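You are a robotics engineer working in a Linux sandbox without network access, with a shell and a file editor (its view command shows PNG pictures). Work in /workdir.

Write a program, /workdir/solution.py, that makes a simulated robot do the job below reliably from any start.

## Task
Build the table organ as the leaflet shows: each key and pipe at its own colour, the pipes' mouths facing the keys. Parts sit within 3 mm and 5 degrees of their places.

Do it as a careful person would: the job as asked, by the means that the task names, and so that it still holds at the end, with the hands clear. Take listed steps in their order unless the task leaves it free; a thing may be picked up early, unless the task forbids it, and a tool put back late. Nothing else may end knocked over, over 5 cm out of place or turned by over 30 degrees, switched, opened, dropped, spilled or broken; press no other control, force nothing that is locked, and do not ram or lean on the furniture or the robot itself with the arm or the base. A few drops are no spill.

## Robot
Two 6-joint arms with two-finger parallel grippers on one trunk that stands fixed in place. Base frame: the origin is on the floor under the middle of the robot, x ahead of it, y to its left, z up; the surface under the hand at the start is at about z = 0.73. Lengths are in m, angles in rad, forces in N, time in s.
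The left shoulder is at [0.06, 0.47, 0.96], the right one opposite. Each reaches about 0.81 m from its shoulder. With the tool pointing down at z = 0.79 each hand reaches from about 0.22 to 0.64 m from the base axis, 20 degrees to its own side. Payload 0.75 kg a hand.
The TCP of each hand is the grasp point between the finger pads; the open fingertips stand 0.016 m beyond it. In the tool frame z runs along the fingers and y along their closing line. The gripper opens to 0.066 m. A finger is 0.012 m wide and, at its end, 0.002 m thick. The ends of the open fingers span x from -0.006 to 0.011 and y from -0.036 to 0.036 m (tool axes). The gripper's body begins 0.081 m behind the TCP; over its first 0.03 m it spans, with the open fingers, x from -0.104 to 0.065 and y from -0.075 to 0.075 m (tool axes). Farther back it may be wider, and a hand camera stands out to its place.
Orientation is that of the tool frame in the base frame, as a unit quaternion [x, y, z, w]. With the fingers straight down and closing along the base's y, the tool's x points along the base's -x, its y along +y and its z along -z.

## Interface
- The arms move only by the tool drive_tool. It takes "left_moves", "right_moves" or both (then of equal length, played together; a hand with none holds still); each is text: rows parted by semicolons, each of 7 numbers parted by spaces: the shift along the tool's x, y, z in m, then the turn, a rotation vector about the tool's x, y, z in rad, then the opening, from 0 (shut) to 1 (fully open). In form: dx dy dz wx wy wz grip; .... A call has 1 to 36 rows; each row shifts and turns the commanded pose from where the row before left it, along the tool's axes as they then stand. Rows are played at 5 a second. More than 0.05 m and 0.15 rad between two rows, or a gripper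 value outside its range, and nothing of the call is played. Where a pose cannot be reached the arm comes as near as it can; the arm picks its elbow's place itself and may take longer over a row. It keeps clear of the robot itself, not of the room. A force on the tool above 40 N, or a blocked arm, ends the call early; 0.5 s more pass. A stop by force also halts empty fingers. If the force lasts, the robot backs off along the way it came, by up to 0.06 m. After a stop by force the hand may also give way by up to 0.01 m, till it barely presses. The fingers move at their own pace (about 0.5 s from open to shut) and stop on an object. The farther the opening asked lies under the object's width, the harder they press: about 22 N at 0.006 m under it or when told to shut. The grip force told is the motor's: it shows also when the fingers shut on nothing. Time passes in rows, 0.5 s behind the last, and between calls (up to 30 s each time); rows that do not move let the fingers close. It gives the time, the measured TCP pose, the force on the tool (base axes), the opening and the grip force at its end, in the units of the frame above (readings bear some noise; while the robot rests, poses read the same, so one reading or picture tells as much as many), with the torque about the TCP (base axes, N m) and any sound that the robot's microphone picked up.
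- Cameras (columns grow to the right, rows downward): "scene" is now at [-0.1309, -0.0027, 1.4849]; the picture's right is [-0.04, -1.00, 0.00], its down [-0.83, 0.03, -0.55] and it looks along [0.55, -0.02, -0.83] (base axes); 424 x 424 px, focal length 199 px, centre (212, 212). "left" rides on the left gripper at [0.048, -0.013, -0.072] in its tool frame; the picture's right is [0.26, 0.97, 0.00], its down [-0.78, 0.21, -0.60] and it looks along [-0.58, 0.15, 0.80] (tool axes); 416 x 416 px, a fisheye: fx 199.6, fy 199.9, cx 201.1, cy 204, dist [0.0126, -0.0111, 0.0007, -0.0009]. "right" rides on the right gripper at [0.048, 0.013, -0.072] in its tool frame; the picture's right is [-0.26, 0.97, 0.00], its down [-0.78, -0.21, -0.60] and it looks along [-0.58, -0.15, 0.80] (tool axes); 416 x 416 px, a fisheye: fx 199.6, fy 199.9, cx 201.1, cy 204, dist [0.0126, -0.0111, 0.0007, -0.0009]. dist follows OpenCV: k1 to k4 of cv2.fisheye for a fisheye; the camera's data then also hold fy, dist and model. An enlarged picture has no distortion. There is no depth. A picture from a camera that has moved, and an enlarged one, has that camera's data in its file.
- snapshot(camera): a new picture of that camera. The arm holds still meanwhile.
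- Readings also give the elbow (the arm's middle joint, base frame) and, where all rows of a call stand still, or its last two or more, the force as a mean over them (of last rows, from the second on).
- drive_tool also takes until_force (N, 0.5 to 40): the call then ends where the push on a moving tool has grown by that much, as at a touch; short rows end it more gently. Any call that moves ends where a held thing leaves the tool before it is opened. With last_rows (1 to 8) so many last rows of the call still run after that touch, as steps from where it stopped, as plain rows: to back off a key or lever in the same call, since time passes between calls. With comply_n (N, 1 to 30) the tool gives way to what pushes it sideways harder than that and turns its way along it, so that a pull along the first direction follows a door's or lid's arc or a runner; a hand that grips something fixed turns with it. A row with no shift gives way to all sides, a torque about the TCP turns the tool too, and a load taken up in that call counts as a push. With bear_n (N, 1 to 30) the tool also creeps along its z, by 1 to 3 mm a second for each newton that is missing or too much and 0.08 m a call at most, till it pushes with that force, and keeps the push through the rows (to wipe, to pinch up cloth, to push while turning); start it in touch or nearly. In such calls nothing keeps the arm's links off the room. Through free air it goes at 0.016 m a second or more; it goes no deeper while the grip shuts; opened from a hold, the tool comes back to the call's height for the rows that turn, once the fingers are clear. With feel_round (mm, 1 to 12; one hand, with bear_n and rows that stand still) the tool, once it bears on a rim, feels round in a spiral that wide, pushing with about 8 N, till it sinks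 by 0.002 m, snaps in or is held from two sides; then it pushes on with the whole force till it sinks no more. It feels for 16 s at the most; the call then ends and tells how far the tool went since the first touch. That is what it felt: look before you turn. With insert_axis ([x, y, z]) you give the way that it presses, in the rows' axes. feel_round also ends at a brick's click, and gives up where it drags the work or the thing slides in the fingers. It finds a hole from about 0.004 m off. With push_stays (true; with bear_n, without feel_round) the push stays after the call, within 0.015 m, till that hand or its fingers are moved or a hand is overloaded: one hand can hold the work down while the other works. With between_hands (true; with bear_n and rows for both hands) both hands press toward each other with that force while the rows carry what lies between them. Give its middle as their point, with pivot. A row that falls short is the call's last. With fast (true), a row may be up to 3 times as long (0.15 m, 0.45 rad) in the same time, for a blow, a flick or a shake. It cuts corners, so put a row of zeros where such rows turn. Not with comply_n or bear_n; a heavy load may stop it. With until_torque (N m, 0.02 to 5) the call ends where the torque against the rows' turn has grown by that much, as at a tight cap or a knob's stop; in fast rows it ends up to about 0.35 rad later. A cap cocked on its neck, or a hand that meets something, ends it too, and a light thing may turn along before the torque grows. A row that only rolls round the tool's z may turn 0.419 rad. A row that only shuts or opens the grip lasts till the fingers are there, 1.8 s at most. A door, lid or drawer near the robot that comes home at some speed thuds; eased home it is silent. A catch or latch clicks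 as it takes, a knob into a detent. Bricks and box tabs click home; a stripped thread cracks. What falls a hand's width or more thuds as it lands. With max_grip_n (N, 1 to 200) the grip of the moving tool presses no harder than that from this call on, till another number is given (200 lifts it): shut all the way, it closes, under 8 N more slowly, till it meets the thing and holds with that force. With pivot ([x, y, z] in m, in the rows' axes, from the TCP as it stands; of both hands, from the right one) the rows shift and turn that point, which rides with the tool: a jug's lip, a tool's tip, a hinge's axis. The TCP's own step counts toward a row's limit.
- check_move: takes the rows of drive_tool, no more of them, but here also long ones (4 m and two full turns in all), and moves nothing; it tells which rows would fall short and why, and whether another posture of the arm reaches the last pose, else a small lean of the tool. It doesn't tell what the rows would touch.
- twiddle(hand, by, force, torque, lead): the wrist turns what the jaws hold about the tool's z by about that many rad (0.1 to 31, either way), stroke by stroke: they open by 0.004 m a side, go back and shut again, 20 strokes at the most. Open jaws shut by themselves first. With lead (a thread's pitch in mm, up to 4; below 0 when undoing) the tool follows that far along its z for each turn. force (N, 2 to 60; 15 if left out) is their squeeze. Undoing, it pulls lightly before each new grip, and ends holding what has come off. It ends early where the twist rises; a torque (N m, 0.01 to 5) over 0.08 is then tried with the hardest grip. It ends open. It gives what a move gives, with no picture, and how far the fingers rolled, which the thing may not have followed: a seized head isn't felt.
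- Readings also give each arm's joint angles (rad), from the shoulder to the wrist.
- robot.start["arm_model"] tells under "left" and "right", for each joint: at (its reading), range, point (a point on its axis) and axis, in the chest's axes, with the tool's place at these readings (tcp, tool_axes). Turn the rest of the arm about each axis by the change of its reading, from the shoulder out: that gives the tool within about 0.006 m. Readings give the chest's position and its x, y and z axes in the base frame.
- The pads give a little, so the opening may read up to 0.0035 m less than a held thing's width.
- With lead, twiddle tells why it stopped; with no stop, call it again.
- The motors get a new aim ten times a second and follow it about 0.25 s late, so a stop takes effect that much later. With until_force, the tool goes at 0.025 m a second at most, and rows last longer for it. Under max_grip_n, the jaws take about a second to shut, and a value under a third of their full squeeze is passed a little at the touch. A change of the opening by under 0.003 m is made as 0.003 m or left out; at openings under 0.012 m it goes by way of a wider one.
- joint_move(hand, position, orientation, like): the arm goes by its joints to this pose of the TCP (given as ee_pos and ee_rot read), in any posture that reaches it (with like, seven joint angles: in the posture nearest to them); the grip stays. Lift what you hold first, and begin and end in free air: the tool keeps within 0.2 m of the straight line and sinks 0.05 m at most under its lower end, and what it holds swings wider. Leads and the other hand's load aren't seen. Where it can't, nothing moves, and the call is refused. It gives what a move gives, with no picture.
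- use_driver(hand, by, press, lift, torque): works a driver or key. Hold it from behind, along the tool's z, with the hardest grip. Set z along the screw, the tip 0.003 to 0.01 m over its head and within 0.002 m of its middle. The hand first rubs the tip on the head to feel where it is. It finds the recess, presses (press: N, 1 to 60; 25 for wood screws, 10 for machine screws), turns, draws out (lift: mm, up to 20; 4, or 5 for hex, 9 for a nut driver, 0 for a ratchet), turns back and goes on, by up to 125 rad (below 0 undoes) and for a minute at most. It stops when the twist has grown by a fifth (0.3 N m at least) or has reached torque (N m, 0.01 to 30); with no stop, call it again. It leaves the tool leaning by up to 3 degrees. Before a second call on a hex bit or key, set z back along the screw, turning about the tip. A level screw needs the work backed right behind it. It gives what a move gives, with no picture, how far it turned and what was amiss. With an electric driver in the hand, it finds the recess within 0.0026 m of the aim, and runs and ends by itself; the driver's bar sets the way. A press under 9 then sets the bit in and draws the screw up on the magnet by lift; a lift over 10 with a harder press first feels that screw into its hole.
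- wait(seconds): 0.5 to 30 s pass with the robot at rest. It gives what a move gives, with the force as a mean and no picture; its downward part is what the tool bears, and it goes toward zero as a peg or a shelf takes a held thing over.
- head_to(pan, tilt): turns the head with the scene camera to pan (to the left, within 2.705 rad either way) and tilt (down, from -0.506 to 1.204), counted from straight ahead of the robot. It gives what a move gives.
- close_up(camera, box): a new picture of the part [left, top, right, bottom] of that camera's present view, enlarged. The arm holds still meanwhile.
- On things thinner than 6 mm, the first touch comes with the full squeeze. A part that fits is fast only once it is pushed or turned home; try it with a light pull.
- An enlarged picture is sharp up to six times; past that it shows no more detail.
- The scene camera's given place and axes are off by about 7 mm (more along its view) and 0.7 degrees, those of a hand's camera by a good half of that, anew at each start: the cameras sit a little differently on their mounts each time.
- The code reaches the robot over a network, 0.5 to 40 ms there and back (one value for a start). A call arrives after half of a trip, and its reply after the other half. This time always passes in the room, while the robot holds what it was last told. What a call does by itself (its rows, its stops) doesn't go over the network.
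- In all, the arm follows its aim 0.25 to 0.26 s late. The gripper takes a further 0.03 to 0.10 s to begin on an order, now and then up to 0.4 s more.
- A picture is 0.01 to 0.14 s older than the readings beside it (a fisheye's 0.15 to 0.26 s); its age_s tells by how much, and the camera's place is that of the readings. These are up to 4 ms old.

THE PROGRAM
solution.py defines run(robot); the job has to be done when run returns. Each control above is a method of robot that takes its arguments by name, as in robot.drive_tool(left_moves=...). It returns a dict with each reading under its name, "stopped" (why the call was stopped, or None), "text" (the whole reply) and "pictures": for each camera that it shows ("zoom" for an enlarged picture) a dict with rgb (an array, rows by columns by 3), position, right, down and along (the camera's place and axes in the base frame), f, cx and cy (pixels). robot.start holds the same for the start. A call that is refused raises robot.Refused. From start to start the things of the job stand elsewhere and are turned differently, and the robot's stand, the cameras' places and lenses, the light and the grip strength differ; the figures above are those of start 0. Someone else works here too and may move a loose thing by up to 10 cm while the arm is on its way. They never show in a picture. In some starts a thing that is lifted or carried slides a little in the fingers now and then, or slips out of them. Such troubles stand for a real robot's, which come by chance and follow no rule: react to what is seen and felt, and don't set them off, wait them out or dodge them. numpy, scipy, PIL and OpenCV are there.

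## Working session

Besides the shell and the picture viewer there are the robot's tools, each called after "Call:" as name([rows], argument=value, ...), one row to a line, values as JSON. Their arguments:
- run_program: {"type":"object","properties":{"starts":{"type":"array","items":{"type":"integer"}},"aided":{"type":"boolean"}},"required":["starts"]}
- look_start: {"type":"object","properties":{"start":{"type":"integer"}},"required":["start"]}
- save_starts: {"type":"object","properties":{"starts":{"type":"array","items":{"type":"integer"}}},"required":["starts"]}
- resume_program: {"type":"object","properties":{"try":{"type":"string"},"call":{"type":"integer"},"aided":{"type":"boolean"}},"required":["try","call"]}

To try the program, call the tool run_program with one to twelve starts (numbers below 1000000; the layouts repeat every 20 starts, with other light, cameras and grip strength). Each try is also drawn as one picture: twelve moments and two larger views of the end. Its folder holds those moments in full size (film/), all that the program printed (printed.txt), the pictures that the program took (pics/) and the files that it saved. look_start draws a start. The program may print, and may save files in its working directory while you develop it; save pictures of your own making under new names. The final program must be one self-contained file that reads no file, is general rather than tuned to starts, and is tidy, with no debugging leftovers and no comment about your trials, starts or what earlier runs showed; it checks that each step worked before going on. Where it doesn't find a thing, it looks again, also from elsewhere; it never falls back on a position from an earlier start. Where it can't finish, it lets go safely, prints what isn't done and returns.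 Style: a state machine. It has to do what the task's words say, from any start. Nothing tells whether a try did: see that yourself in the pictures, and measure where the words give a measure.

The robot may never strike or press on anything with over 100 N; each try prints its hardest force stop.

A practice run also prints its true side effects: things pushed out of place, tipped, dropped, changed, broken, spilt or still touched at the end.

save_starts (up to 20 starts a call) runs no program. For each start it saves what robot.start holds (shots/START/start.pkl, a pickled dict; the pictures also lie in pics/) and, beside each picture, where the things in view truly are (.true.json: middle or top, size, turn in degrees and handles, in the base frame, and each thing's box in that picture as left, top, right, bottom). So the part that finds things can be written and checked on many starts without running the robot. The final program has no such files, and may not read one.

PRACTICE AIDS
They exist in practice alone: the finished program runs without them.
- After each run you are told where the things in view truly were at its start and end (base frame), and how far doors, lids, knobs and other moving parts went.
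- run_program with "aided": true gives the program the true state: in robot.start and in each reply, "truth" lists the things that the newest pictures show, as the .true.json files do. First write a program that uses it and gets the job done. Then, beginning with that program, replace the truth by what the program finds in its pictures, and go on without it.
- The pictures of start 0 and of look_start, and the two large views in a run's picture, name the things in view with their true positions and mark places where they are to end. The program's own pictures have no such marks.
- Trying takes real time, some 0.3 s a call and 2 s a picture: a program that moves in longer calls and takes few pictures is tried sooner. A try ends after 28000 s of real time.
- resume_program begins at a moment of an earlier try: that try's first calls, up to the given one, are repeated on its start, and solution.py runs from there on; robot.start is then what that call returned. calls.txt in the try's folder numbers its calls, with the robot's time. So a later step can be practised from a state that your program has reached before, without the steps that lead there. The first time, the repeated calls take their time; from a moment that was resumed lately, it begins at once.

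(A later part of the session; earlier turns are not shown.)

```bash
cd /workdir && ls && wc -l parts/*.py && cat build.sh && cat parts/00_head.py parts/10_geometry.py parts/15_build.py
```

```text
build.sh
dev
f1.py
f2.py
f3.py
fric.py
kin.py
kin2.py
kin3.py
lib.py
mont.py
parts
pics
runs
shots
show.py
show2.py
solution.py
src
start0
t1.py
t10.py
t2.py
t3.py
t4.py
t4b.py
t5.py
t6.py
t7.py
t8.py
t9.py
tmp
v.sh
   12 parts/00_head.py
  173 parts/10_geometry.py
   95 parts/15_build.py
  190 parts/20_parts.py
  127 parts/25_things.py
  246 parts/30_vision.py
  195 parts/40_arm.py
  228 parts/50_scene.py
  249 parts/60_planning.py
  231 parts/70_skills.py
  141 parts/80_job.py
 1887 total
#!/bin/bash
# build.sh [extra files]
cd /workdir; python - "$@" <<'P'
import glob,sys
s='\n\n'.join(open(f).read().rstrip('\n')+'\n' for f in sorted(glob.glob('parts/*.py')))
for f in sys.argv[1:]: s+=open(f).read()
open('solution.py','w').write(s); compile(s,'solution.py','exec')
P
"""Builds the table organ in the leaflet's order: keys, key rail, pipe rack, tall pipes, short pipes.

The head camera finds the parts. The hand cameras measure each part against the fingers and against
the chest, so that the soft arms are steered by what is seen. The job runs as a state machine.
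"""
from copy import copy
from itertools import product

import cv2
import numpy as np
from scipy.optimize import least_squares
from scipy.spatial.transform import Rotation
# ---------------------------------------------------------------- poses

MM = 0.001
DEG = np.pi / 180
X, Y, Z = np.eye(3)


def Rx(a):
    c, s = np.cos(a), np.sin(a)
    return np.array([[1, 0, 0], [0, c, -s], [0, s, c]])


def Ry(a):
    c, s = np.cos(a), np.sin(a)
    return np.array([[c, 0, s], [0, 1, 0], [-s, 0, c]])


def Rz(a):
    c, s = np.cos(a), np.sin(a)
    return np.array([[c, -s, 0], [s, c, 0], [0, 0, 1]])


def pose(R=np.eye(3), p=(0, 0, 0)):
    T = np.eye(4)
    T[:3, :3], T[:3, 3] = R, p
    return T


def shift(x=0.0, y=0.0, z=0.0):
    return pose(p=(x, y, z))


def raised(T, height):
    return shift(z=height) @ T


def inv(T):
    return pose(T[:3, :3].T, -T[:3, :3].T @ T[:3, 3])


def apply(T, points):
    return np.asarray(points) @ T[:3, :3].T + T[:3, 3]


def skew(v):
    return np.array([[0, -v[2], v[1]], [v[2], 0, -v[0]], [-v[1], v[0], 0]])


def from_twist(xi):
    """The pose for a shift xi[:3] and a rotation vector xi[3:]."""
    return pose(cv2.Rodrigues(np.asarray(xi[3:], float))[0], xi[:3])


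def to_twist(T):
    return np.r_[T[:3, 3], Rotation.from_matrix(T[:3, :3]).as_rotvec()]


def adjoint(T):
    """Maps a small twist in T's own frame to the frame that T is given in."""
    A = np.zeros((6, 6))
    A[:3, :3] = A[3:, 3:] = T[:3, :3]
    A[:3, 3:] = skew(T[:3, 3]) @ T[:3, :3]
    return A


def spread(lengths, angles):
    """A pose covariance from standard deviations in mm and degrees."""
    return np.diag(np.r_[np.broadcast_to(lengths, 3) * MM, np.broadcast_to(angles, 3) * DEG] ** 2)


def carried(cov, T):
    """A pose covariance, expressed in the frame T instead of its own."""
    A = adjoint(inv(T))
    return A @ cov @ A.T


def widened(info, cov):
    """What is left of some information about a pose when noise with the spread cov is added."""
    return np.linalg.solve(np.eye(6) + info @ cov, info)


def yaw_of(T):
    return np.arctan2(T[1, 0], T[0, 0])


def tilt_of(T):
    return np.arccos(np.clip(T[2, 2], -1, 1))


def wrap(a):
    return (a + np.pi) % (2 * np.pi) - np.pi


def flat(x, y, z, yaw):
    return pose(Rz(yaw), (x, y, z))


def levelled(T, z):
    return flat(T[0, 3], T[1, 3], z, yaw_of(T))


def between(A, B, t):
    return A @ from_twist(t * to_twist(inv(A) @ B))


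def apart(A, B):
    """Distance and angle between two poses."""
    xi = to_twist(inv(A) @ B)
    return np.linalg.norm(xi[:3]), np.linalg.norm(xi[3:])


class Boxes:
    """A set of oriented boxes: poses of their middles and half sizes."""

    def __init__(self, poses=(), halves=()):
        self.T = np.array(poses, float).reshape(-1, 4, 4)
        self.half = np.array(halves, float).reshape(-1, 3)

    @staticmethod
    def of(*corners):
        lo, hi = np.array(corners, float).transpose(1, 0, 2)
        return Boxes([pose(p=c) for c in (lo + hi) / 2], np.abs(hi - lo) / 2)

    def __add__(self, other):
        return Boxes(np.concatenate([self.T, other.T]), np.concatenate([self.half, other.half]))

    def moved(self, T):
        return Boxes(T @ self.T, self.half)

    def grown(self, margin):
        return Boxes(self.T, self.half + margin)

    def local(self, points):
        return (points[None] - self.T[:, None, :3, 3]) @ self.T[:, :3, :3]

    def only(self, keep):
        return Boxes(self.T[keep], self.half[keep])

    def distances(self, point):
        return np.linalg.norm(np.maximum(np.abs(self.local(point[None])[:, 0]) - self.half, 0), axis=1)

    def clearance(self, points, limit=0.05):
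        """The least distance from the points to the boxes (negative inside), up to limit."""
        lo, hi = points.min(0), points.max(0)
        reach = np.einsum("nij,nj->ni", np.abs(self.T[:, :3, :3]), self.half) + limit
        close = self.only(((self.T[:, :3, 3] + reach > lo) & (self.T[:, :3, 3] - reach < hi)).all(1))
        if not len(close.T):
            return limit
        d = np.abs(close.local(points)) - close.half[:, None]
        deepest = d.max(2).min()
        if deepest <= 0 or deepest > limit:
            return min(deepest, limit)
        return min(limit, np.sqrt((np.maximum(d, 0) ** 2).sum(2).min()))

    def hide(self, points):
        """Which points the boxes hide from the origin."""
        if not len(self.T):
            return np.zeros(len(points), bool)
        eye = self.local(np.zeros((1, 3)))
        ray = self.local(points) - eye
        ray[np.abs(ray) < 1e-9] = 1e-9
        a, b = (-self.half[:, None] - eye) / ray, (self.half[:, None] - eye) / ray
        enter, leave = np.minimum(a, b).max(2), np.maximum(a, b).min(2)
        return ((enter < leave) & (enter < 1) & (leave > 0)).any(0)

    def surface(self, step):
        """Points on the boxes' faces."""
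        out = []
        for T, half in zip(self.T, self.half):
            ticks = [np.linspace(-1, 1, int(np.ceil(2 * h / step)) + 1) for h in half]
            grid = np.stack(np.meshgrid(*ticks), -1).reshape(-1, 3)
            out.append(apply(T, grid[np.abs(grid).max(1) > 0.999] * half))
        return np.vstack(out)
# ---------------------------------------------------------------- the robot's build

TABLE = 0.73
SIDES = {"left": -1.0, "right": 1.0}
JOINTS = [0, 1, 3, 4, 5, 6]
LOWEST = np.array([-1.2, -1.3, 0.52, -2.85, -1.65, -2.85])
HIGHEST = np.array([2.2, 1.14, 2.7, 2.85, 2.0, 2.85])
RESERVE = np.array([0.2, 0.055, 0.2, 0.15, 0.13, 0.15])
UPPER_ARM, FOREARM, HAND = np.array([0.06, 0, 0.3]), 0.3, 0.2
DOWN = np.diag([-1.0, 1.0, -1.0])
FULL_OPENING = 66 * MM
FINGERTIP = np.array([3.8, 0, 16]) * MM
CAMERA_MOUNTS = {
    "left": pose(Rotation.from_rotvec([-0.5437, -0.4184, 1.2642]).as_matrix(), np.array([48.3, -12.8, -72.5]) * MM),
    "right": pose(Rotation.from_rotvec([-0.4476, -0.5823, 1.7596]).as_matrix(), np.array([48.3, 12.8, -72.5]) * MM),
}
HAND_BODY = Boxes.of(*MM * np.array([
    [(-21, -75, -107), (21, 75, -81)], [(21, -32, -108), (65, 32, -81)], [(42, -22, -81), (58, 22, -73)],
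    [(-50, -38, -145), (25, 38, -107)], [(-122, -25, -145), (-50, 25, -99)], [(-28, -38, -232), (28, 38, -145)]]))
HAND_POINTS = HAND_BODY.surface(0.024)
LIMB_RADIUS = 0.042


def shoulder_of(side):
    return np.array([0.06, -0.47 * SIDES[side], 0.96])


def chain(side, q):
    """The elbow, the wrist and the tool's pose at the joint angles q."""
    s = SIDES[side]
    base = Rz(s * q[0])
    forearm = base @ Ry(q[1] + q[2])
    elbow = shoulder_of(side) + base @ Ry(q[1]) @ UPPER_ARM
    wrist = elbow + FOREARM * forearm[:, 2]
    R = forearm @ Rz(s * q[3]) @ Ry(q[4]) @ Rz(s * q[5])
    return elbow, wrist, pose(R, wrist + HAND * R[:, 2])


def tool_at(side, q):
    return chain(side, q)[2]


def postures(side, T):
    """Joint angles for the tool pose T with the elbow up, for both ways to turn the wrist."""
    s, upper = SIDES[side], np.linalg.norm(UPPER_ARM)
    w = T[:3, 3] - HAND * T[:3, 2] - shoulder_of(side)
    span = np.sqrt(w @ w)
    if not 0.05 < span < upper + FOREARM:
        return []
    heading, slope = np.arctan2(w[1], w[0]), np.arccos(w[2] / span)
    lift = slope - np.arccos((upper ** 2 + span ** 2 - FOREARM ** 2) / (2 * upper * span))
    lift -= np.arctan2(UPPER_ARM[0], UPPER_ARM[2])
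    reach = slope + np.arccos((FOREARM ** 2 + span ** 2 - upper ** 2) / (2 * FOREARM * span))
    M = (Rz(heading) @ Ry(reach)).T @ T[:3, :3]
    bend = np.arccos(min(max(M[2, 2], -1), 1))
    return [np.array([s * heading, lift, reach - lift, s * np.arctan2(g * M[1, 2], g * M[0, 2]), g * bend,
                      s * np.arctan2(g * M[2, 1], -g * M[2, 0])]) for g in (1, -1)]


def finger_section(depth):
    """A finger's extent in x and, from its tip's inner face, in y, at a depth behind the tip (mm)."""
    return max(-1.5 - 0.38 * depth, -30), 9 + 0.22 * depth + 9 * (depth > 50), 0.09 * depth, min(2.8 + 0.41 * depth, 27)


FINGER_DEPTHS = np.array([0, 4, 8, 13, 18, 24, 31, 40, 50, 60, 72, 84, 97])


def finger_points(opening):
    """Points on the surface of both fingers, in the tool frame."""
    return np.vstack([(FINGER_SURFACE + Y * opening / 2) * (1, side, 1) for side in (-1, 1)])


def finger_track(opening, length):
    """The fingers' points, and those that their tips pass on the way in."""
    points = finger_points(opening)
    tips = points[points[:, 2] > 0.011]
    return np.vstack([points] + [tips - Z * back for back in np.linspace(0, length, 6)[1:]])


def finger_boxes(opening):
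    ends = FINGER_SLICES + Y * opening / 2
    return Boxes.of(*ends, *ends * (1, -1, 1))


def finger_model():
    points, slices = [], []
    for near, far in zip(FINGER_DEPTHS, FINGER_DEPTHS[1:]):
        x0, x1, y0, y1 = finger_section(near)
        points += [(x, y, 16 - near) for x in (x0, (x0 + x1) / 2, x1) for y in (y0, y1)]
        x0, x1, y0, y1 = finger_section((near + far) / 2)
        slices.append([(x0, y0, 16 - far), (x1, y1, 16 - near)])
    return np.array(points) * MM, np.array(slices) * MM


FINGER_SURFACE, FINGER_SLICES = finger_model()
```

```bash
cd /workdir && cat parts/20_parts.py parts/25_things.py parts/30_vision.py
```

```text
# ---------------------------------------------------------------- the parts

PIXEL_ORIGIN = 0.5
FISHEYE_RIM = 1.02
HAND_SHADOW = ((0.06, 0.115), (0.85, 0.0))
EDGE_STEP = 1.0 * MM
EDGE_NOISE = 0.6

# Colour in percent of the table's white; its range in the two colour ratios, in shade and in glare.
VIVID = (0.13, 0.18, 0.55, 0.25)
PAINTS = {
    "red": ((85, 29, 27), VIVID), "orange": ((103, 57, 24), VIVID), "yellow": ((99, 86, 26), VIVID),
    "green": ((38, 74, 34), VIVID), "teal": ((22, 66, 68), (0.2, 0.16, 0.55, 0.25)),
    "blue": ((26, 43, 83), VIVID), "purple": ((55, 34, 75), VIVID), "pink": ((100, 62, 80), VIVID),
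    "ivory": ((108, 106, 102), (0.07, 0.1, 0.55, 0.25)),
    "teak": ((66, 42, 30), (0.14, 0.18, 0.45, 0.3)),
    "pine": ((90, 76, 51), (0.08, 0.12, 0.5, 0.3)),
    "oak": ((68, 53, 37), (0.07, 0.1, 0.35, 0.2)),
    "grey": ((85, 85, 85), (0.06, 0.1, 0.4, 0.12)),
    "black": ((22, 22, 23), (0.1, 0.12, 1.0, 0.5)),
    "hole": ((24, 13, 7), (0.5, 0.6, 1.5, 0.6)),
    "dark": ((22, 21, 20), (1.5, 1.5, 1.5, 0.6)),
    "bore": ((48, 39, 23), (0.15, 0.25, 0.9, 0.35)),
}
PAINT = {name: i for i, name in enumerate(PAINTS)}
BLACK = PAINT["black"]
COLOURS = list(PAINTS)[:8]


class Shape:
    """A part's solid boxes and its edges, each with the two faces that meet in it. Built in mm."""

    def __init__(self):
        self.rows, self.boxes = [], Boxes()

    def edge(self, a, b, faces, smooth=False):
        """faces: for each side its normal, its direction away from the edge, and its paint."""
        a, b = np.array(a) * MM, np.array(b) * MM
        length = np.linalg.norm(b - a)
        for rank, s in enumerate(np.arange(1.2 * MM, length - 1.1 * MM, EDGE_STEP)):
            self.rows.append((a + (b - a) * s / length, (b - a) / length, rank, faces, smooth))

    def solid(self, lo, hi):
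        self.boxes += Boxes.of((np.array(lo) * MM, np.array(hi) * MM))

    def block(self, lo, hi, paint, omit=(), **face_paints):
        """A box with its edges; omit names faces (as "+z") whose edges don't show."""
        self.solid(lo, hi)
        ends = np.array([lo, hi], float)
        for k in range(3):
            i, j = (k + 1) % 3, (k + 2) % 3
            for si, sj in ((0, 0), (0, 1), (1, 0), (1, 1)):
                names = ["-+"[si] + "xyz"[i], "-+"[sj] + "xyz"[j]]
                if set(names) & set(omit):
                    continue
                a, b = ends.copy()
                a[i] = b[i] = ends[si, i]
                a[j] = b[j] = ends[sj, j]
                ni, nj = np.eye(3)[i] * (2 * si - 1), np.eye(3)[j] * (2 * sj - 1)
                paints = [face_paints.get(FACE_NAMES[n], paint) for n in names]
                self.edge(a, b, ((ni, -nj, paints[0]), (nj, -ni, paints[1])))

    def seam(self, a, b, normal, toward, paint, other):
        """The border between two paints on one face; paint lies toward the given direction."""
        self.edge(a, b, ((normal, toward, paint), (normal, -toward, other)))

    def patch(self, centre, u, v, paint, ground):
        """A rectangle with the half sides u and v on a face whose normal is u x v."""
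        centre, u, v = np.array([centre, u, v], float)
        normal = np.cross(u, v) / np.linalg.norm(np.cross(u, v))
        for out, side in ((u, v), (-u, v), (v, u), (-v, u)):
            self.seam(centre + out - side, centre + out + side, normal, -out / np.linalg.norm(out), paint, ground)

    def ring(self, centre, diameter, paint, ground, through=False):
        """A round hole in an upper face. What shows through an open one is unknown."""
        count = max(12, int(np.pi * diameter * MM / EDGE_STEP))
        for rank in range(count):
            out = Rz(2 * np.pi * rank / count) @ X
            inside = (-Z, -out, paint) if through else (Z, -out, paint)
            point = (np.array(centre) + out * diameter / 2) * MM
            self.rows.append((point, np.cross(Z, out), rank, ((Z, out, ground), inside), False))

    def rod(self, diameter, bottom, top, paint):
        """A round rod along z, which shows only by its outline."""
        for a in np.arange(12) * 30 * DEG:
            out, n1, n2 = (Rz(a + d) @ X for d in (0, -15 * DEG, 15 * DEG))
            faces = ((n1, np.cross(n1, Z), paint), (n2, np.cross(Z, n2), paint))
            self.edge(out * diameter / 2 + bottom * Z, out * diameter / 2 + top * Z, faces, smooth=True)

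    def done(self):
        self.points, self.tangents, self.ranks, self.smooth = (np.array([r[k] for r in self.rows]) for k in (0, 1, 2, 4))
        self.normals, self.inward = (np.array([[f[k] for f in r[3]] for r in self.rows]) for k in range(2))
        self.paints = np.array([[PAINT[f[2]] for f in r[3]] for r in self.rows])
        return self

    def joined(self, other, T, edges):
        """This shape with the solids, and perhaps the edges, of another one at T."""
        both = copy(self)
        both.boxes = self.boxes + other.boxes.moved(T)
        if edges:
            added = {"points": apply(T, other.points), "ranks": other.ranks, "smooth": other.smooth, "paints": other.paints}
            added.update({name: getattr(other, name) @ T[:3, :3].T for name in ("tangents", "normals", "inward")})
            for name, values in added.items():
                setattr(both, name, np.concatenate([getattr(self, name), values]))
        return both


FACE_NAMES = {"-x": "left", "+x": "right", "-y": "front", "+y": "back", "-z": "under", "+z": "top"}
NOTE_X = (np.arange(8) - 3.5) * 36
SEMITONES = np.array([0, 2, 4, 5, 7, 9, 11, 12])
PIPE_HEIGHTS = 54 + 156 * 2 ** (-SEMITONES / 12)
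PIPE_WIDTHS = 26 - 0.8 * np.arange(8)
CHEST_HEIGHT = 66
KEY_Y, RAIL_Y, RACK_Y, SLOT_X = -40, -8, 56, 158
ORGAN = np.array([(x, y, z) for x in (-175, 175) for y in (-85, 85) for z in (-CHEST_HEIGHT, 205)]) * MM


def chest_shape():
    """The origin is the middle of the top; the keys lie toward -y and red toward -x."""
    s = Shape()
    s.block((-175, -85, -10), (175, 85, 0), "teak", omit=("-z",))
    s.block((-174.4, -84.5, -32), (174.4, 84.5, -10), "teak", omit=("-z", "+z"))
    s.block((-174.4, -84, -64), (174.4, 84, -54), "teak", omit=("+z",))
    s.solid((-170, -80, -54), (170, 80, -32))
    for x, colour in zip(NOTE_X, COLOURS):
        s.ring((x, RACK_Y, 0), 10.4, "hole", "teak")
        for side in (-1, 1):
            s.seam((x + 13.15 * side, -84.7, -31), (x + 13.15 * side, -84.7, -15), -Y, -side * X, colour, "teak")
    for x in (-SLOT_X, SLOT_X):
        for y in (RAIL_Y, RACK_Y):
            s.patch((x, y, 0), 6.4 * X, 16.4 * Y, "hole", "teak")
    return s.done()


def stand_shape():
    s = Shape()
    s.block((-115, -62, 0), (115, 62, 38), "oak")
    return s.done()


def key_shape(colour):
    """The origin is the middle of the underside; the ivory lies toward -y."""
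    s = Shape()
    s.block((-10, -44, 0), (10, 44, 14), colour, omit=("+z",))
    s.block((-10, -44.8, 14), (10, -10, 16), "ivory", omit=("-z", "+y"), left=colour, right=colour, front=colour)
    s.seam((-10, -10, 16), (10, -10, 16), Z, -Y, "ivory", colour)
    for side in (-1, 1):
        s.edge((10 * side, -10, 14), (10 * side, 44, 14), ((Z, -side * X, colour), (side * X, -Z, colour)))
    s.edge((-10, 44, 14), (10, 44, 14), ((Z, -Y, colour), (Y, -Z, colour)))
    for y in (2, 32):
        s.ring((0, y, 14), 5.7, "dark", colour)
    return s.done()


def bridge_shape(paint, legs, height, hole=0, rounding=0.0):
    """The rail or the rack: a bar along x on two feet. The origin lies midway between their soles."""
    s = Shape()
    s.block(np.array([-164, -16, legs]) + rounding, np.array([164, 16, height]) - rounding, paint)
    for x in (-SLOT_X, SLOT_X):
        s.block((x - 6, -16, 0.5), (x + 6, 16, legs), "teak", omit=("+z",))
    for x in NOTE_X if hole else ():
        s.ring((x, 0, height), hole, paint, paint, through=True)
    return s.done()


def pipe_shape(colour, width, height):
    """The origin is the tip of the foot; the mouth faces -y."""
    s, w = Shape(), width / 2
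    s.block((-w, -w, 46), (w, w, height), "pine")
    s.block((-w + 0.3, -w - 3, 47), (w - 0.3, -w, 65), colour, omit=("+y",))
    s.patch((0, 0, height), (w - 3) * X, (w - 3) * Y, "bore", "pine")
    for z, toward in ((height - 18, Z), (height - 4, -Z)):
        s.seam((-w, -w, z), (w, -w, z), -Y, toward, colour, "pine")
    s.rod(14.8, 18, 46, "teak")
    s.rod(10, 1.5, 10.5, "teak")
    s.solid((-3.4, -3.4, 0), (3.4, 3.4, 18))
    s.solid((-5, -5, 18), (5, 5, 46))
    return s.done()


def finger_outline(opening):
    """The fingers' straight edges that their own camera sees, in the tool frame."""
    s, facing = Shape(), np.array([0.6, 0, -0.8])
    for side in (-1, 1):
        tip, corner, root, outer, flank = (
            np.array([(8.75, 0, 16.2), (-0.95, 0, 16.2), (-24.13, 6.47, -48), (8.6, 2.85, 16.2), (14.94, 15.19, -14)])
            + Y * opening / MM / 2) * (1, side, 1)
        for a, b, inward in ((tip, corner, side * Y), (corner, root, side * Y), (outer, flank, -side * Y - Z)):
            s.edge(a, b, ((facing, inward, "black"), (-facing, inward, "black")))
    return s.done()
class Grasp:
    """A tool pose in a part's frame, the part's width between the fingers, and how awkward the hold is.

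    A grasp that leans turns the part as it is lifted; square is the grasp that it then becomes.
    """

    def __init__(self, T, width, cost=0.0):
        self.T, self.width, self.cost, self.square = T, width, cost, self

    def squared(self, T):
        """The tool pose T as the flat pads make it: closing along this grasp's line, with the part in their middle."""
        line, tip = self.T[:3, 1], apply(T, FINGERTIP)
        R = Rotation.align_vectors([line], [T[:3, 1]])[0].as_matrix() @ T[:3, :3]
        return pose(R, tip + line * (line @ (apply(self.T, FINGERTIP) - tip)) - R @ FINGERTIP)


def grasps_on(spots, axis, width, approach, tilts, leans=()):
    """Grasps that close along an axis, or lean off it, with the fingertips as deep as the spots (mm, with a cost)."""
    found = []
    for (spot, cost), tilt, closing in product(spots, tilts, (axis, -axis)):
        for lean in (0, *leans):
            turn = Rotation.from_rotvec(np.cross(axis, approach) * lean * DEG) * Rotation.from_rotvec(axis * tilt * DEG)
            y, z = turn.apply([closing, approach])
            R = np.column_stack([np.cross(y, z), y, z])
            corner = 5.2 * abs(np.sin(tilt * DEG)) + 0.3 * width * abs(np.sin(lean * DEG))
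            T = pose(R, (spot - corner * approach) * MM - R @ FINGERTIP)
            found.append(Grasp(T, width * MM, cost + (tilt / 70) ** 2 + abs(lean) / 8))
            if lean:
                found[-1].square = found[-2].square
    return found


class Rest:
    """A way to rest, and the patch of paint (at mark, in mm) by which the thing is then found."""

    def __init__(self, R, height, paint, mark, axis=None, length=0):
        self.T, self.paint, self.mark = pose(R, Z * height * MM), paint, np.array(mark) * MM
        self.axis, self.length = axis, length * MM


class Thing:
    """Something on the table. T is its pose in the base frame, or None while that isn't known.

    rests are the ways in which it is laid out, falls those in which it may land.
    """

    def __init__(self, name, shape, rests, falls=()):
        self.name, self.shape, self.rests, self.falls = name, shape, rests, falls
        self.surface = shape.boxes.surface(0.015)
        self.T, self.handled = None, False

    def boxes(self):
        return Boxes() if self.T is None else self.shape.boxes.moved(self.T)


class Part(Thing):
    """A thing with a home (in the chest's frame), which its feet enter straight down over depth.

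    seat is its pose on the chest once it is built in. spare grasps serve when it has fallen over.
    """

    def __init__(self, kind, name, shape, rests, falls, home, depth, feet, grasps, spare):
        super().__init__(name, shape, rests, falls)
        self.kind, self.depth, self.feet, self.grasps, self.spare = kind, depth * MM, np.array(feet) * MM, grasps, spare
        self.square = [g for g in grasps if g.square is g]
        self.homes = [flat(*np.array(home) * MM, yaw) for yaw in ((0, np.pi) if kind == "bridge" else (0,))]
        self.seat = None

    def home_near(self, D):
        return min(self.homes, key=lambda home: apart(home, D)[1])


def make_chest():
    return Thing("chest", chest_shape(), [Rest(np.eye(3), CHEST_HEIGHT, "teak", (0, 0, -8), X, 360)])


def make_stand():
    return Thing("pipe stand", stand_shape(), [Rest(np.eye(3), 0, "oak", (0, 0, 30), X, 230)])


def make_key(i):
    colour, tilts, along = COLOURS[i], (0, -12, 12, -24, 24, -34, 34, -44, 44), (-32, -14, 10, 32)
    grasps = grasps_on([((0, y, 4.5), abs(y) / 200) for y in along], X, 20, -Z, tilts, (-12, 12))
    spare = grasps_on([((0, y, 11), 0) for y in along], X, 20, Z, tilts[:7])
    for side in (-1, 1):
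        spare += grasps_on([((-5 * side, y, 7), 0) for y in (-28, 10, 32)], Z, 15, -side * X, tilts[:7])
    rests = [Rest(np.eye(3), 0, colour, (0, y, 11), Y, length) for y, length in ((17, 55), (8, 80))]
    falls = [Rest(Ry(side * 90 * DEG), 10, colour, (-6 * side, 0, 7), Y, 88) for side in (-1, 1)]
    falls.append(Rest(Ry(np.pi), 15.5, colour, (0, 0, 3), Y, 88))
    return Part("key", colour + " key", key_shape(colour), rests, falls, (NOTE_X[i], KEY_Y, 0), 12,
                [(0, 2, 0), (0, 32, 0)], grasps, spare)


def make_bridge(name, paint, legs, height, y, **finish):
    tilts, along = (0, -15, 15, -30, 30, -42, 42, -52, 52), (0, -36, 36, -72, 72)
    grasps = grasps_on([((x, 0, legs - 4), (x / 80) ** 2) for x in along], Y, 32, -Z, tilts, (-12, 12))
    spare = grasps_on([((x, 0, height - 2.5), (x / 80) ** 2) for x in along], Y, 32, Z, tilts[:5])
    for side in (-1, 1):
        spots = [((x, -4 * side, (legs + height) / 2), (x / 80) ** 2) for x in along]
        spare += grasps_on(spots, Z, height - legs, -side * Y, tilts[:5])
    rests = [Rest(np.eye(3), 0, paint, (0, 0, height - 2), X, 328)]
    falls = [Rest(Rx(side * 90 * DEG), 16, paint, (0, 6 * side, height - 4), X, 328) for side in (-1, 1)]
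    falls.append(Rest(Rx(np.pi), height, paint, (0, 0, legs + 2), X, 304))
    return Part("bridge", name, bridge_shape(paint, legs, height, **finish), rests, falls, (0, y, -10), 10,
                [-SLOT_X * X, SLOT_X * X], grasps, spare)


def make_pipe(i):
    colour, width, height = COLOURS[i], PIPE_WIDTHS[i], PIPE_HEIGHTS[i]
    tilts = (0, -20, 20, -35, 35, -50, 50, -65, 65, -80, 80)
    spots = [((0, 0, height - d), d / 200) for d in (20, 40, 62)]
    grasps = grasps_on(spots, X, width, -Z, tilts) + grasps_on(spots, Y, width, -Z, tilts)
    spare = []
    for axis, approach in ((X, Y), (X, -Y), (Y, X), (Y, -X)):
        spots = [(z * Z + (width / 2 - 6) * approach, 0) for z in (75, height / 2 + 23, height - 20)]
        spare += grasps_on(spots, axis, width, approach, tilts[:5])
    rests = [Rest(np.eye(3), 6, colour, (0, -width / 2, height - 11), None, width)]
    falls = [Rest(Rx(90 * DEG) @ Rz(k * 90 * DEG), width / 2, "pine", (0, 0, height / 2 + 23), Z, height - 46) for k in range(4)]
    return Part("pipe", colour + " pipe", pipe_shape(colour, width, height), rests, falls, (NOTE_X[i], RACK_Y, -10), 40,
                [(0, 0, 0), (0, 0, 30)], grasps, spare)


def make_parts():
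    """All parts, in the leaflet's order."""
    rail = make_bridge("key rail", "black", 27, 37, RAIL_Y, rounding=0.45)
    rack = make_bridge("pipe rack", "pine", 32, 40, RACK_Y, hole=15.8)
    return [make_key(i) for i in range(8)] + [rail, rack] + [make_pipe(i) for i in range(8)]
# ---------------------------------------------------------------- seeing

def tone(rgb):
    """Two log colour ratios and the log brightness of white-balanced colours."""
    r, g, b = np.moveaxis(np.log(np.asarray(rgb, np.float32) + 0.03), -1, 0)
    return np.stack([r - g, b - (r + g) / 2, (r + g + b) / 3], -1)


PAINT_TONE = tone(np.array([p[0] for p in PAINTS.values()]) / 100)
PAINT_RANGE = np.array([p[1] for p in PAINTS.values()], np.float32)


def likeness(tones, paint, palest=0.6, gloom=0.0):
    """How well tones agree with a paint (0 to 1). Shade, more of it in gloom, and some paleness are forgiven."""
    u, v, light = np.moveaxis(tones, -1, 0)
    u0, v0, light0 = np.moveaxis(PAINT_TONE[paint], -1, 0)
    du, dv, shade, glare = np.moveaxis(PAINT_RANGE[paint], -1, 0)
    strength = np.clip((u * u0 + v * v0) / (u0 * u0 + v0 * v0 + 1e-6), palest, 1)
    bright = np.maximum(light - light0, 0) / glare + np.maximum(light0 - gloom - light, 0) / shade
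    return np.exp(-0.5 * (((u - strength * u0) / du) ** 2 + ((v - strength * v0) / dv) ** 2 + bright ** 2))


def paint_table():
    """For each colour, in steps of 1/32 of white, the paint that it is most like, or -1."""
    tones = tone(np.moveaxis(np.indices((40, 40, 40)), 0, -1) / 32 + 1 / 64)
    scores = np.array([likeness(tones, p, palest=0.85) for p in range(PAINT["hole"])])
    return np.where(scores.max(0) > 0.15, scores.argmax(0), -1).astype(np.int8)


PAINT_TABLE = paint_table()
BOX_EDGES = np.array([np.roll((a, b, c), k) for k in range(3) for a in (-1, 1) for b in (-1, 1) for c in np.linspace(-1, 1, 9)])


def white_of(rgb):
    """The colour of the lit table and walls in a picture."""
    p = np.asarray(rgb)[::3, ::3].reshape(-1, 3).astype(float)
    top = p.max(1)
    p = p[(top - p.min(1) < 0.25 * top) & (top > 0.5 * np.percentile(top, 95))]
    lo, hi = np.percentile(p.sum(1), [55, 90])
    return np.median(p[(p.sum(1) >= lo) & (p.sum(1) <= hi)], 0)


class View:
    """A white-balanced picture with its lens, and the camera's pose T with its spread cov."""

    def __init__(self, picture, white):
        self.image = cv2.GaussianBlur((np.asarray(picture["rgb"]) / white).astype(np.float32), (0, 0), 0.6)
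        self.tones = tone(self.image)
        self.labels = PAINT_TABLE[tuple(np.moveaxis(np.minimum(self.image * 32, 39).astype(int), -1, 0))]
        self.focal = np.array([picture["f"], picture.get("fy", picture["f"])], float)
        self.centre = np.array([picture["cx"], picture["cy"]], float) - PIXEL_ORIGIN
        self.dist = picture.get("dist")
        axes = np.array([picture["right"], picture["down"], picture["along"]]).T
        self.T = self.read = pose(Rotation.from_matrix(axes).as_matrix(), picture["position"])
        self.cov = spread(8, 0.7)

    def project(self, c):
        if self.dist is None:
            return self.centre + self.focal * c[..., :2] / np.maximum(c[..., 2:], 1e-4)
        r = np.hypot(c[..., 0], c[..., 1]) + 1e-12
        t = np.minimum(np.arctan2(r, c[..., 2]), 1.7)
        t2, k = t * t, self.dist
        scale = t * (1 + t2 * (k[0] + t2 * (k[1] + t2 * (k[2] + t2 * k[3])))) / r
        return self.centre + self.focal * c[..., :2] * scale[..., None]

    def on_level(self, uv, z):
        """Where the rays of pixels meet the level z."""
        ray = (np.asarray(uv) - self.centre) / self.focal
        if self.dist is not None:
            angle = np.minimum(np.linalg.norm(ray, axis=-1, keepdims=True) + 1e-9, 1.4)
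            ray = ray * np.tan(angle) / angle
        ray = ray @ self.T[:3, :2].T + self.T[:3, 2]
        return self.T[:3, 3] + ray * (z - self.T[2, 3]) / np.minimum(ray[..., 2:], -0.02)

    def behind(self, boxes):
        """The pixels that boxes (in the base frame) take up."""
        mask = np.zeros(self.labels.shape, np.uint8)
        for T, half in zip(inv(self.T) @ boxes.T, boxes.half):
            points = apply(T, BOX_EDGES * half)
            points = points[points[:, 2] > 0.15 * np.linalg.norm(points, axis=1)]
            if len(points):
                cv2.fillConvexPoly(mask, cv2.convexHull(self.project(points).round().astype(np.int32)), 1)
        return mask > 0

    def blobs(self, paint, ignore, gap):
        """The pixels of each patch of a paint. Patches that are nearer to each other than gap count as one."""
        mask = cv2.morphologyEx(((self.labels == PAINT[paint]) & ~ignore).astype(np.uint8), cv2.MORPH_OPEN, np.ones((3, 3)))
        _, index, stats, _ = cv2.connectedComponentsWithStats(cv2.dilate(mask, np.ones((gap, gap))))
        index *= mask
        patches = [np.argwhere(index[y:y + h, x:x + w] == k)[:, ::-1] + (x, y) for k, (x, y, w, h, _) in enumerate(stats) if k]
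        return [pixels for pixels in patches if len(pixels) >= 12]

    def covers(self, uv, border=4):
        h, w = self.image.shape[:2]
        ok = (uv[..., 0] > border) & (uv[..., 0] < w - border) & (uv[..., 1] > border) & (uv[..., 1] < h - border)
        if self.dist is not None:
            ray = (uv - self.centre) / self.focal
            angle = np.linalg.norm(ray, axis=-1)
            ahead_of_hand = 0.8 * np.cos(angle) - 0.6 * ray[..., 1] * np.sinc(angle / np.pi)
            ok &= (angle < FISHEYE_RIM) & (ahead_of_hand > 0.075)
        return ok

    def sample(self, layer, uv):
        """Interpolated values of a layer at pixels uv (rows by columns by 2)."""
        return cv2.remap(layer, np.ascontiguousarray(uv, np.float32), None, cv2.INTER_LINEAR,
                         borderMode=cv2.BORDER_REPLICATE)


class Outline:
    """The edge points of a shape that a camera sees when the shape is at T in its frame."""

    def __init__(self, view, shape, T, cover, spacing=3.0):
        eye = inv(T)[:3, 3] - shape.points
        eye /= np.linalg.norm(eye, axis=1, keepdims=True)
        facing = np.einsum("nsk,nk->ns", shape.normals, eye)
        c = apply(T, shape.points)
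        uv = view.project(c)
        along = view.project(c + 1e-4 * shape.tangents @ T[:3, :3].T) - uv
        pixels = np.linalg.norm(along, axis=1) / 1e-4 * EDGE_STEP
        every = np.maximum(1, np.round(spacing / np.maximum(pixels, 1e-3)))
        keep = (facing.max(1) > 0.15) & view.covers(uv) & (shape.ranks % every == 0) & (c[:, 2] > 0.01)
        keep = np.flatnonzero(keep & ~(shape.smooth & (facing.min(1) > 0.08)))
        outside = shape.points[keep] + 0.4 * MM * (shape.normals[keep].sum(1) + eye[keep])
        keep = keep[~(shape.boxes.moved(T) + cover).hide(apply(T, outside))]
        main = (facing[keep, 1] > facing[keep, 0]).astype(int)
        self.index = keep
        self.points, self.uv = shape.points[keep], uv[keep]
        self.gloom = np.interp(np.linalg.norm(c[keep], axis=1), *HAND_SHADOW)
        self.inner = shape.paints[keep, main]
        self.outer = np.where(facing[keep, 1 - main] > 0.08, shape.paints[keep, 1 - main], -1)
        self.grazing = np.abs(facing[keep, 1 - main] - 0.07) < 0.06
        normal = along[keep, ::-1] * [1, -1]
        normal /= np.linalg.norm(normal, axis=1, keepdims=True) + 1e-12
        into = view.project(c[keep] + 1e-4 * shape.inward[keep, main] @ T[:3, :3].T) - self.uv
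        self.normal = normal * -np.sign((normal * into).sum(1))[:, None]

    def agreement(self, inner, outer):
        """How much the tones on the two sides (points along the last axis but one) look like the edge."""
        known = self.outer >= 0
        step = inner - outer
        size = (step ** 2).sum(-1)
        expected = PAINT_TONE[self.inner] - PAINT_TONE[self.outer]
        right_way = ~known | (self.inner == self.outer) | ((step * expected).sum(-1) > 0)
        beyond = np.where(known, likeness(outer, self.outer, gloom=self.gloom), 1 - 0.7 * likeness(outer, self.inner))
        return np.sqrt(likeness(inner, self.inner, gloom=self.gloom) * beyond) * right_way * size / (size + 0.02)


class Fit:
    """A shape's pose in a camera's frame, with the information and support that the picture gives."""

    def __init__(self, T, info, stiffness, found, seen):
        self.T, self.info, self.cov, self.found = T, info, np.linalg.inv(info + stiffness), found
        self.share = found / max(seen, 1)
        self.score = found * self.share


def rough_score(view, shape, T, cover):
    """How much of a shape's outline at T has the right paint just inside it and another outside."""
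    line = Outline(view, shape, T, cover, spacing=4.0)
    if len(line.points) < 8:
        return 0.0
    limit = np.array(view.labels.shape[::-1]) - 1
    inner, outer = (view.labels[tuple(np.clip(line.uv + s * line.normal, 0, limit).round().astype(int).T[::-1])] for s in (-3, 5))
    return np.mean((inner == line.inner) * np.where((outer != line.inner) | (line.outer == line.inner), 1.0, 0.4))


def search(view, shape, T, cov, cover, rng):
    """The pose within the spread cov around T whose edges agree best with the picture's colours."""
    root = np.linalg.cholesky(cov + 1e-14 * np.eye(6))
    best, scale = np.zeros((1, 6)), 1.25
    for count, reach in ((1500, 4.0), (500, 3.0), (400, 2.5), (300, 2.0), (200, 2.0)):
        line = Outline(view, shape, T @ from_twist(root @ best[0]), cover, spacing=6.0)
        if len(line.points) < 8:
            break
        trials = best[rng.integers(len(best), size=count)] + scale * rng.standard_normal((count, 6))
        trials[:len(best)] = best
        xi = trials @ root.T
        turns = T[:3, :3] @ Rotation.from_rotvec(xi[:, 3:]).as_matrix()
        uv = view.project(line.points @ turns.transpose(0, 2, 1) + apply(T, xi[:, :3])[:, None])
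        inner, outer = (view.sample(view.tones, uv + s * reach * line.normal) for s in (-1, 1))
        useful = line.inner != line.outer
        score = (line.agreement(inner, outer) * view.covers(uv, 0)) @ useful / max(useful.sum(), 1)
        best = trials[np.argsort(0.002 * (trials ** 2).sum(1) - score)[:12]]
        scale *= 0.42
    return T @ from_twist(root @ best[0])


def edge_offsets(view, line, reach):
    """For each outline point: how far along its normal the picture's edge is, and how sure that is."""
    steps = np.arange(-np.ceil(reach) - 2.5, np.ceil(reach) + 2.51, 0.5)
    uv = line.uv + steps[:, None, None] * line.normal
    side = line.normal[:, ::-1] * [1, -1]
    profile = sum(view.sample(view.image, uv + s * side) for s in (-1, 0, 1)) / 3
    tones = tone(profile)
    slope = np.linalg.norm(profile[6:-2] - profile[2:-6], axis=-1)
    before, here, after = slope[:-2], slope[1:-1], slope[2:]
    peak = (here >= before) & (here > after) & (here > 0.02)
    offset = steps[5:-5, None] + 0.25 * (before - after) / np.minimum(before - 2 * here + after, -1e-9)
    quality = line.agreement(tones[1:-9], tones[9:-1]) * peak
    pick = (quality * np.exp(-np.minimum(offset / reach, 9) ** 2)).argmax(0)
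    n = np.arange(len(pick))
    shaded = (likeness(tones[len(steps) // 2 - 4], BLACK) > 0.4) & (line.inner != BLACK)
    return offset[pick, n], quality[pick, n], shaded


def edge_jacobian(view, line, T):
    """How far each outline point moves along its normal for a small twist of the shape."""
    c = apply(T, line.points)
    uv = view.project(c)
    pull = np.stack([((view.project(c + 1e-6 * a) - uv) * line.normal).sum(1) for a in T[:3, :3].T], 1) / 1e-6
    return np.hstack([pull, np.cross(line.points, pull)])


def refine(view, shape, T, prior, cov, cover, reaches=(4.0, 2.5, 1.5, 1.2)):
    """Draws a shape's outline onto the picture's edges, held to the pose prior by the spread cov."""
    stiffness = np.linalg.inv(cov + 1e-14 * np.eye(6))
    fit = Fit(T, np.zeros((6, 6)), stiffness, 0, 0)
    for reach in reaches:
        line = Outline(view, shape, T, cover)
        if len(line.points) < 8:
            break
        offset, quality, shaded = edge_offsets(view, line, reach)
        J = edge_jacobian(view, line, T)
        weight = np.clip(2 * quality - 0.2, 0, 1) * np.where(line.grazing, 0.2, 1) / EDGE_NOISE ** 2
        offset = np.where(weight > 0, offset, 0)
        away, xi = to_twist(inv(prior) @ T), np.zeros(6)
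        for width in np.geomspace(reach, max(0.3 * reach, 0.45), 5):
            w = weight / (1 + ((offset - J @ xi) / width) ** 2) ** 2
            info = J.T @ (J * w[:, None])
            xi = np.linalg.solve(info + stiffness, J.T @ (w * offset) - stiffness @ away)
        T = T @ from_twist(xi)
        counts = (line.inner != line.outer) & ~shaded
        agree = (quality > 0.2) & (np.abs(offset - J @ xi) < 1.0)
        fit = Fit(T, info, stiffness, int((agree & counts).sum()), int(counts.sum()))
    return fit


def locate(view, shape, T, cov, cover, tries=2):
    """Finds a shape that is expected at T (camera frame) within the spread cov."""
    fits = [refine(view, shape, T, T, cov, cover)]
    rng = np.random.default_rng(0)
    for _ in range(tries):
        if max(f.share for f in fits) > 0.88:
            break
        fits.append(refine(view, shape, search(view, shape, T, cov, cover, rng), T, cov, cover))
    return max(fits, key=lambda f: f.score)
```

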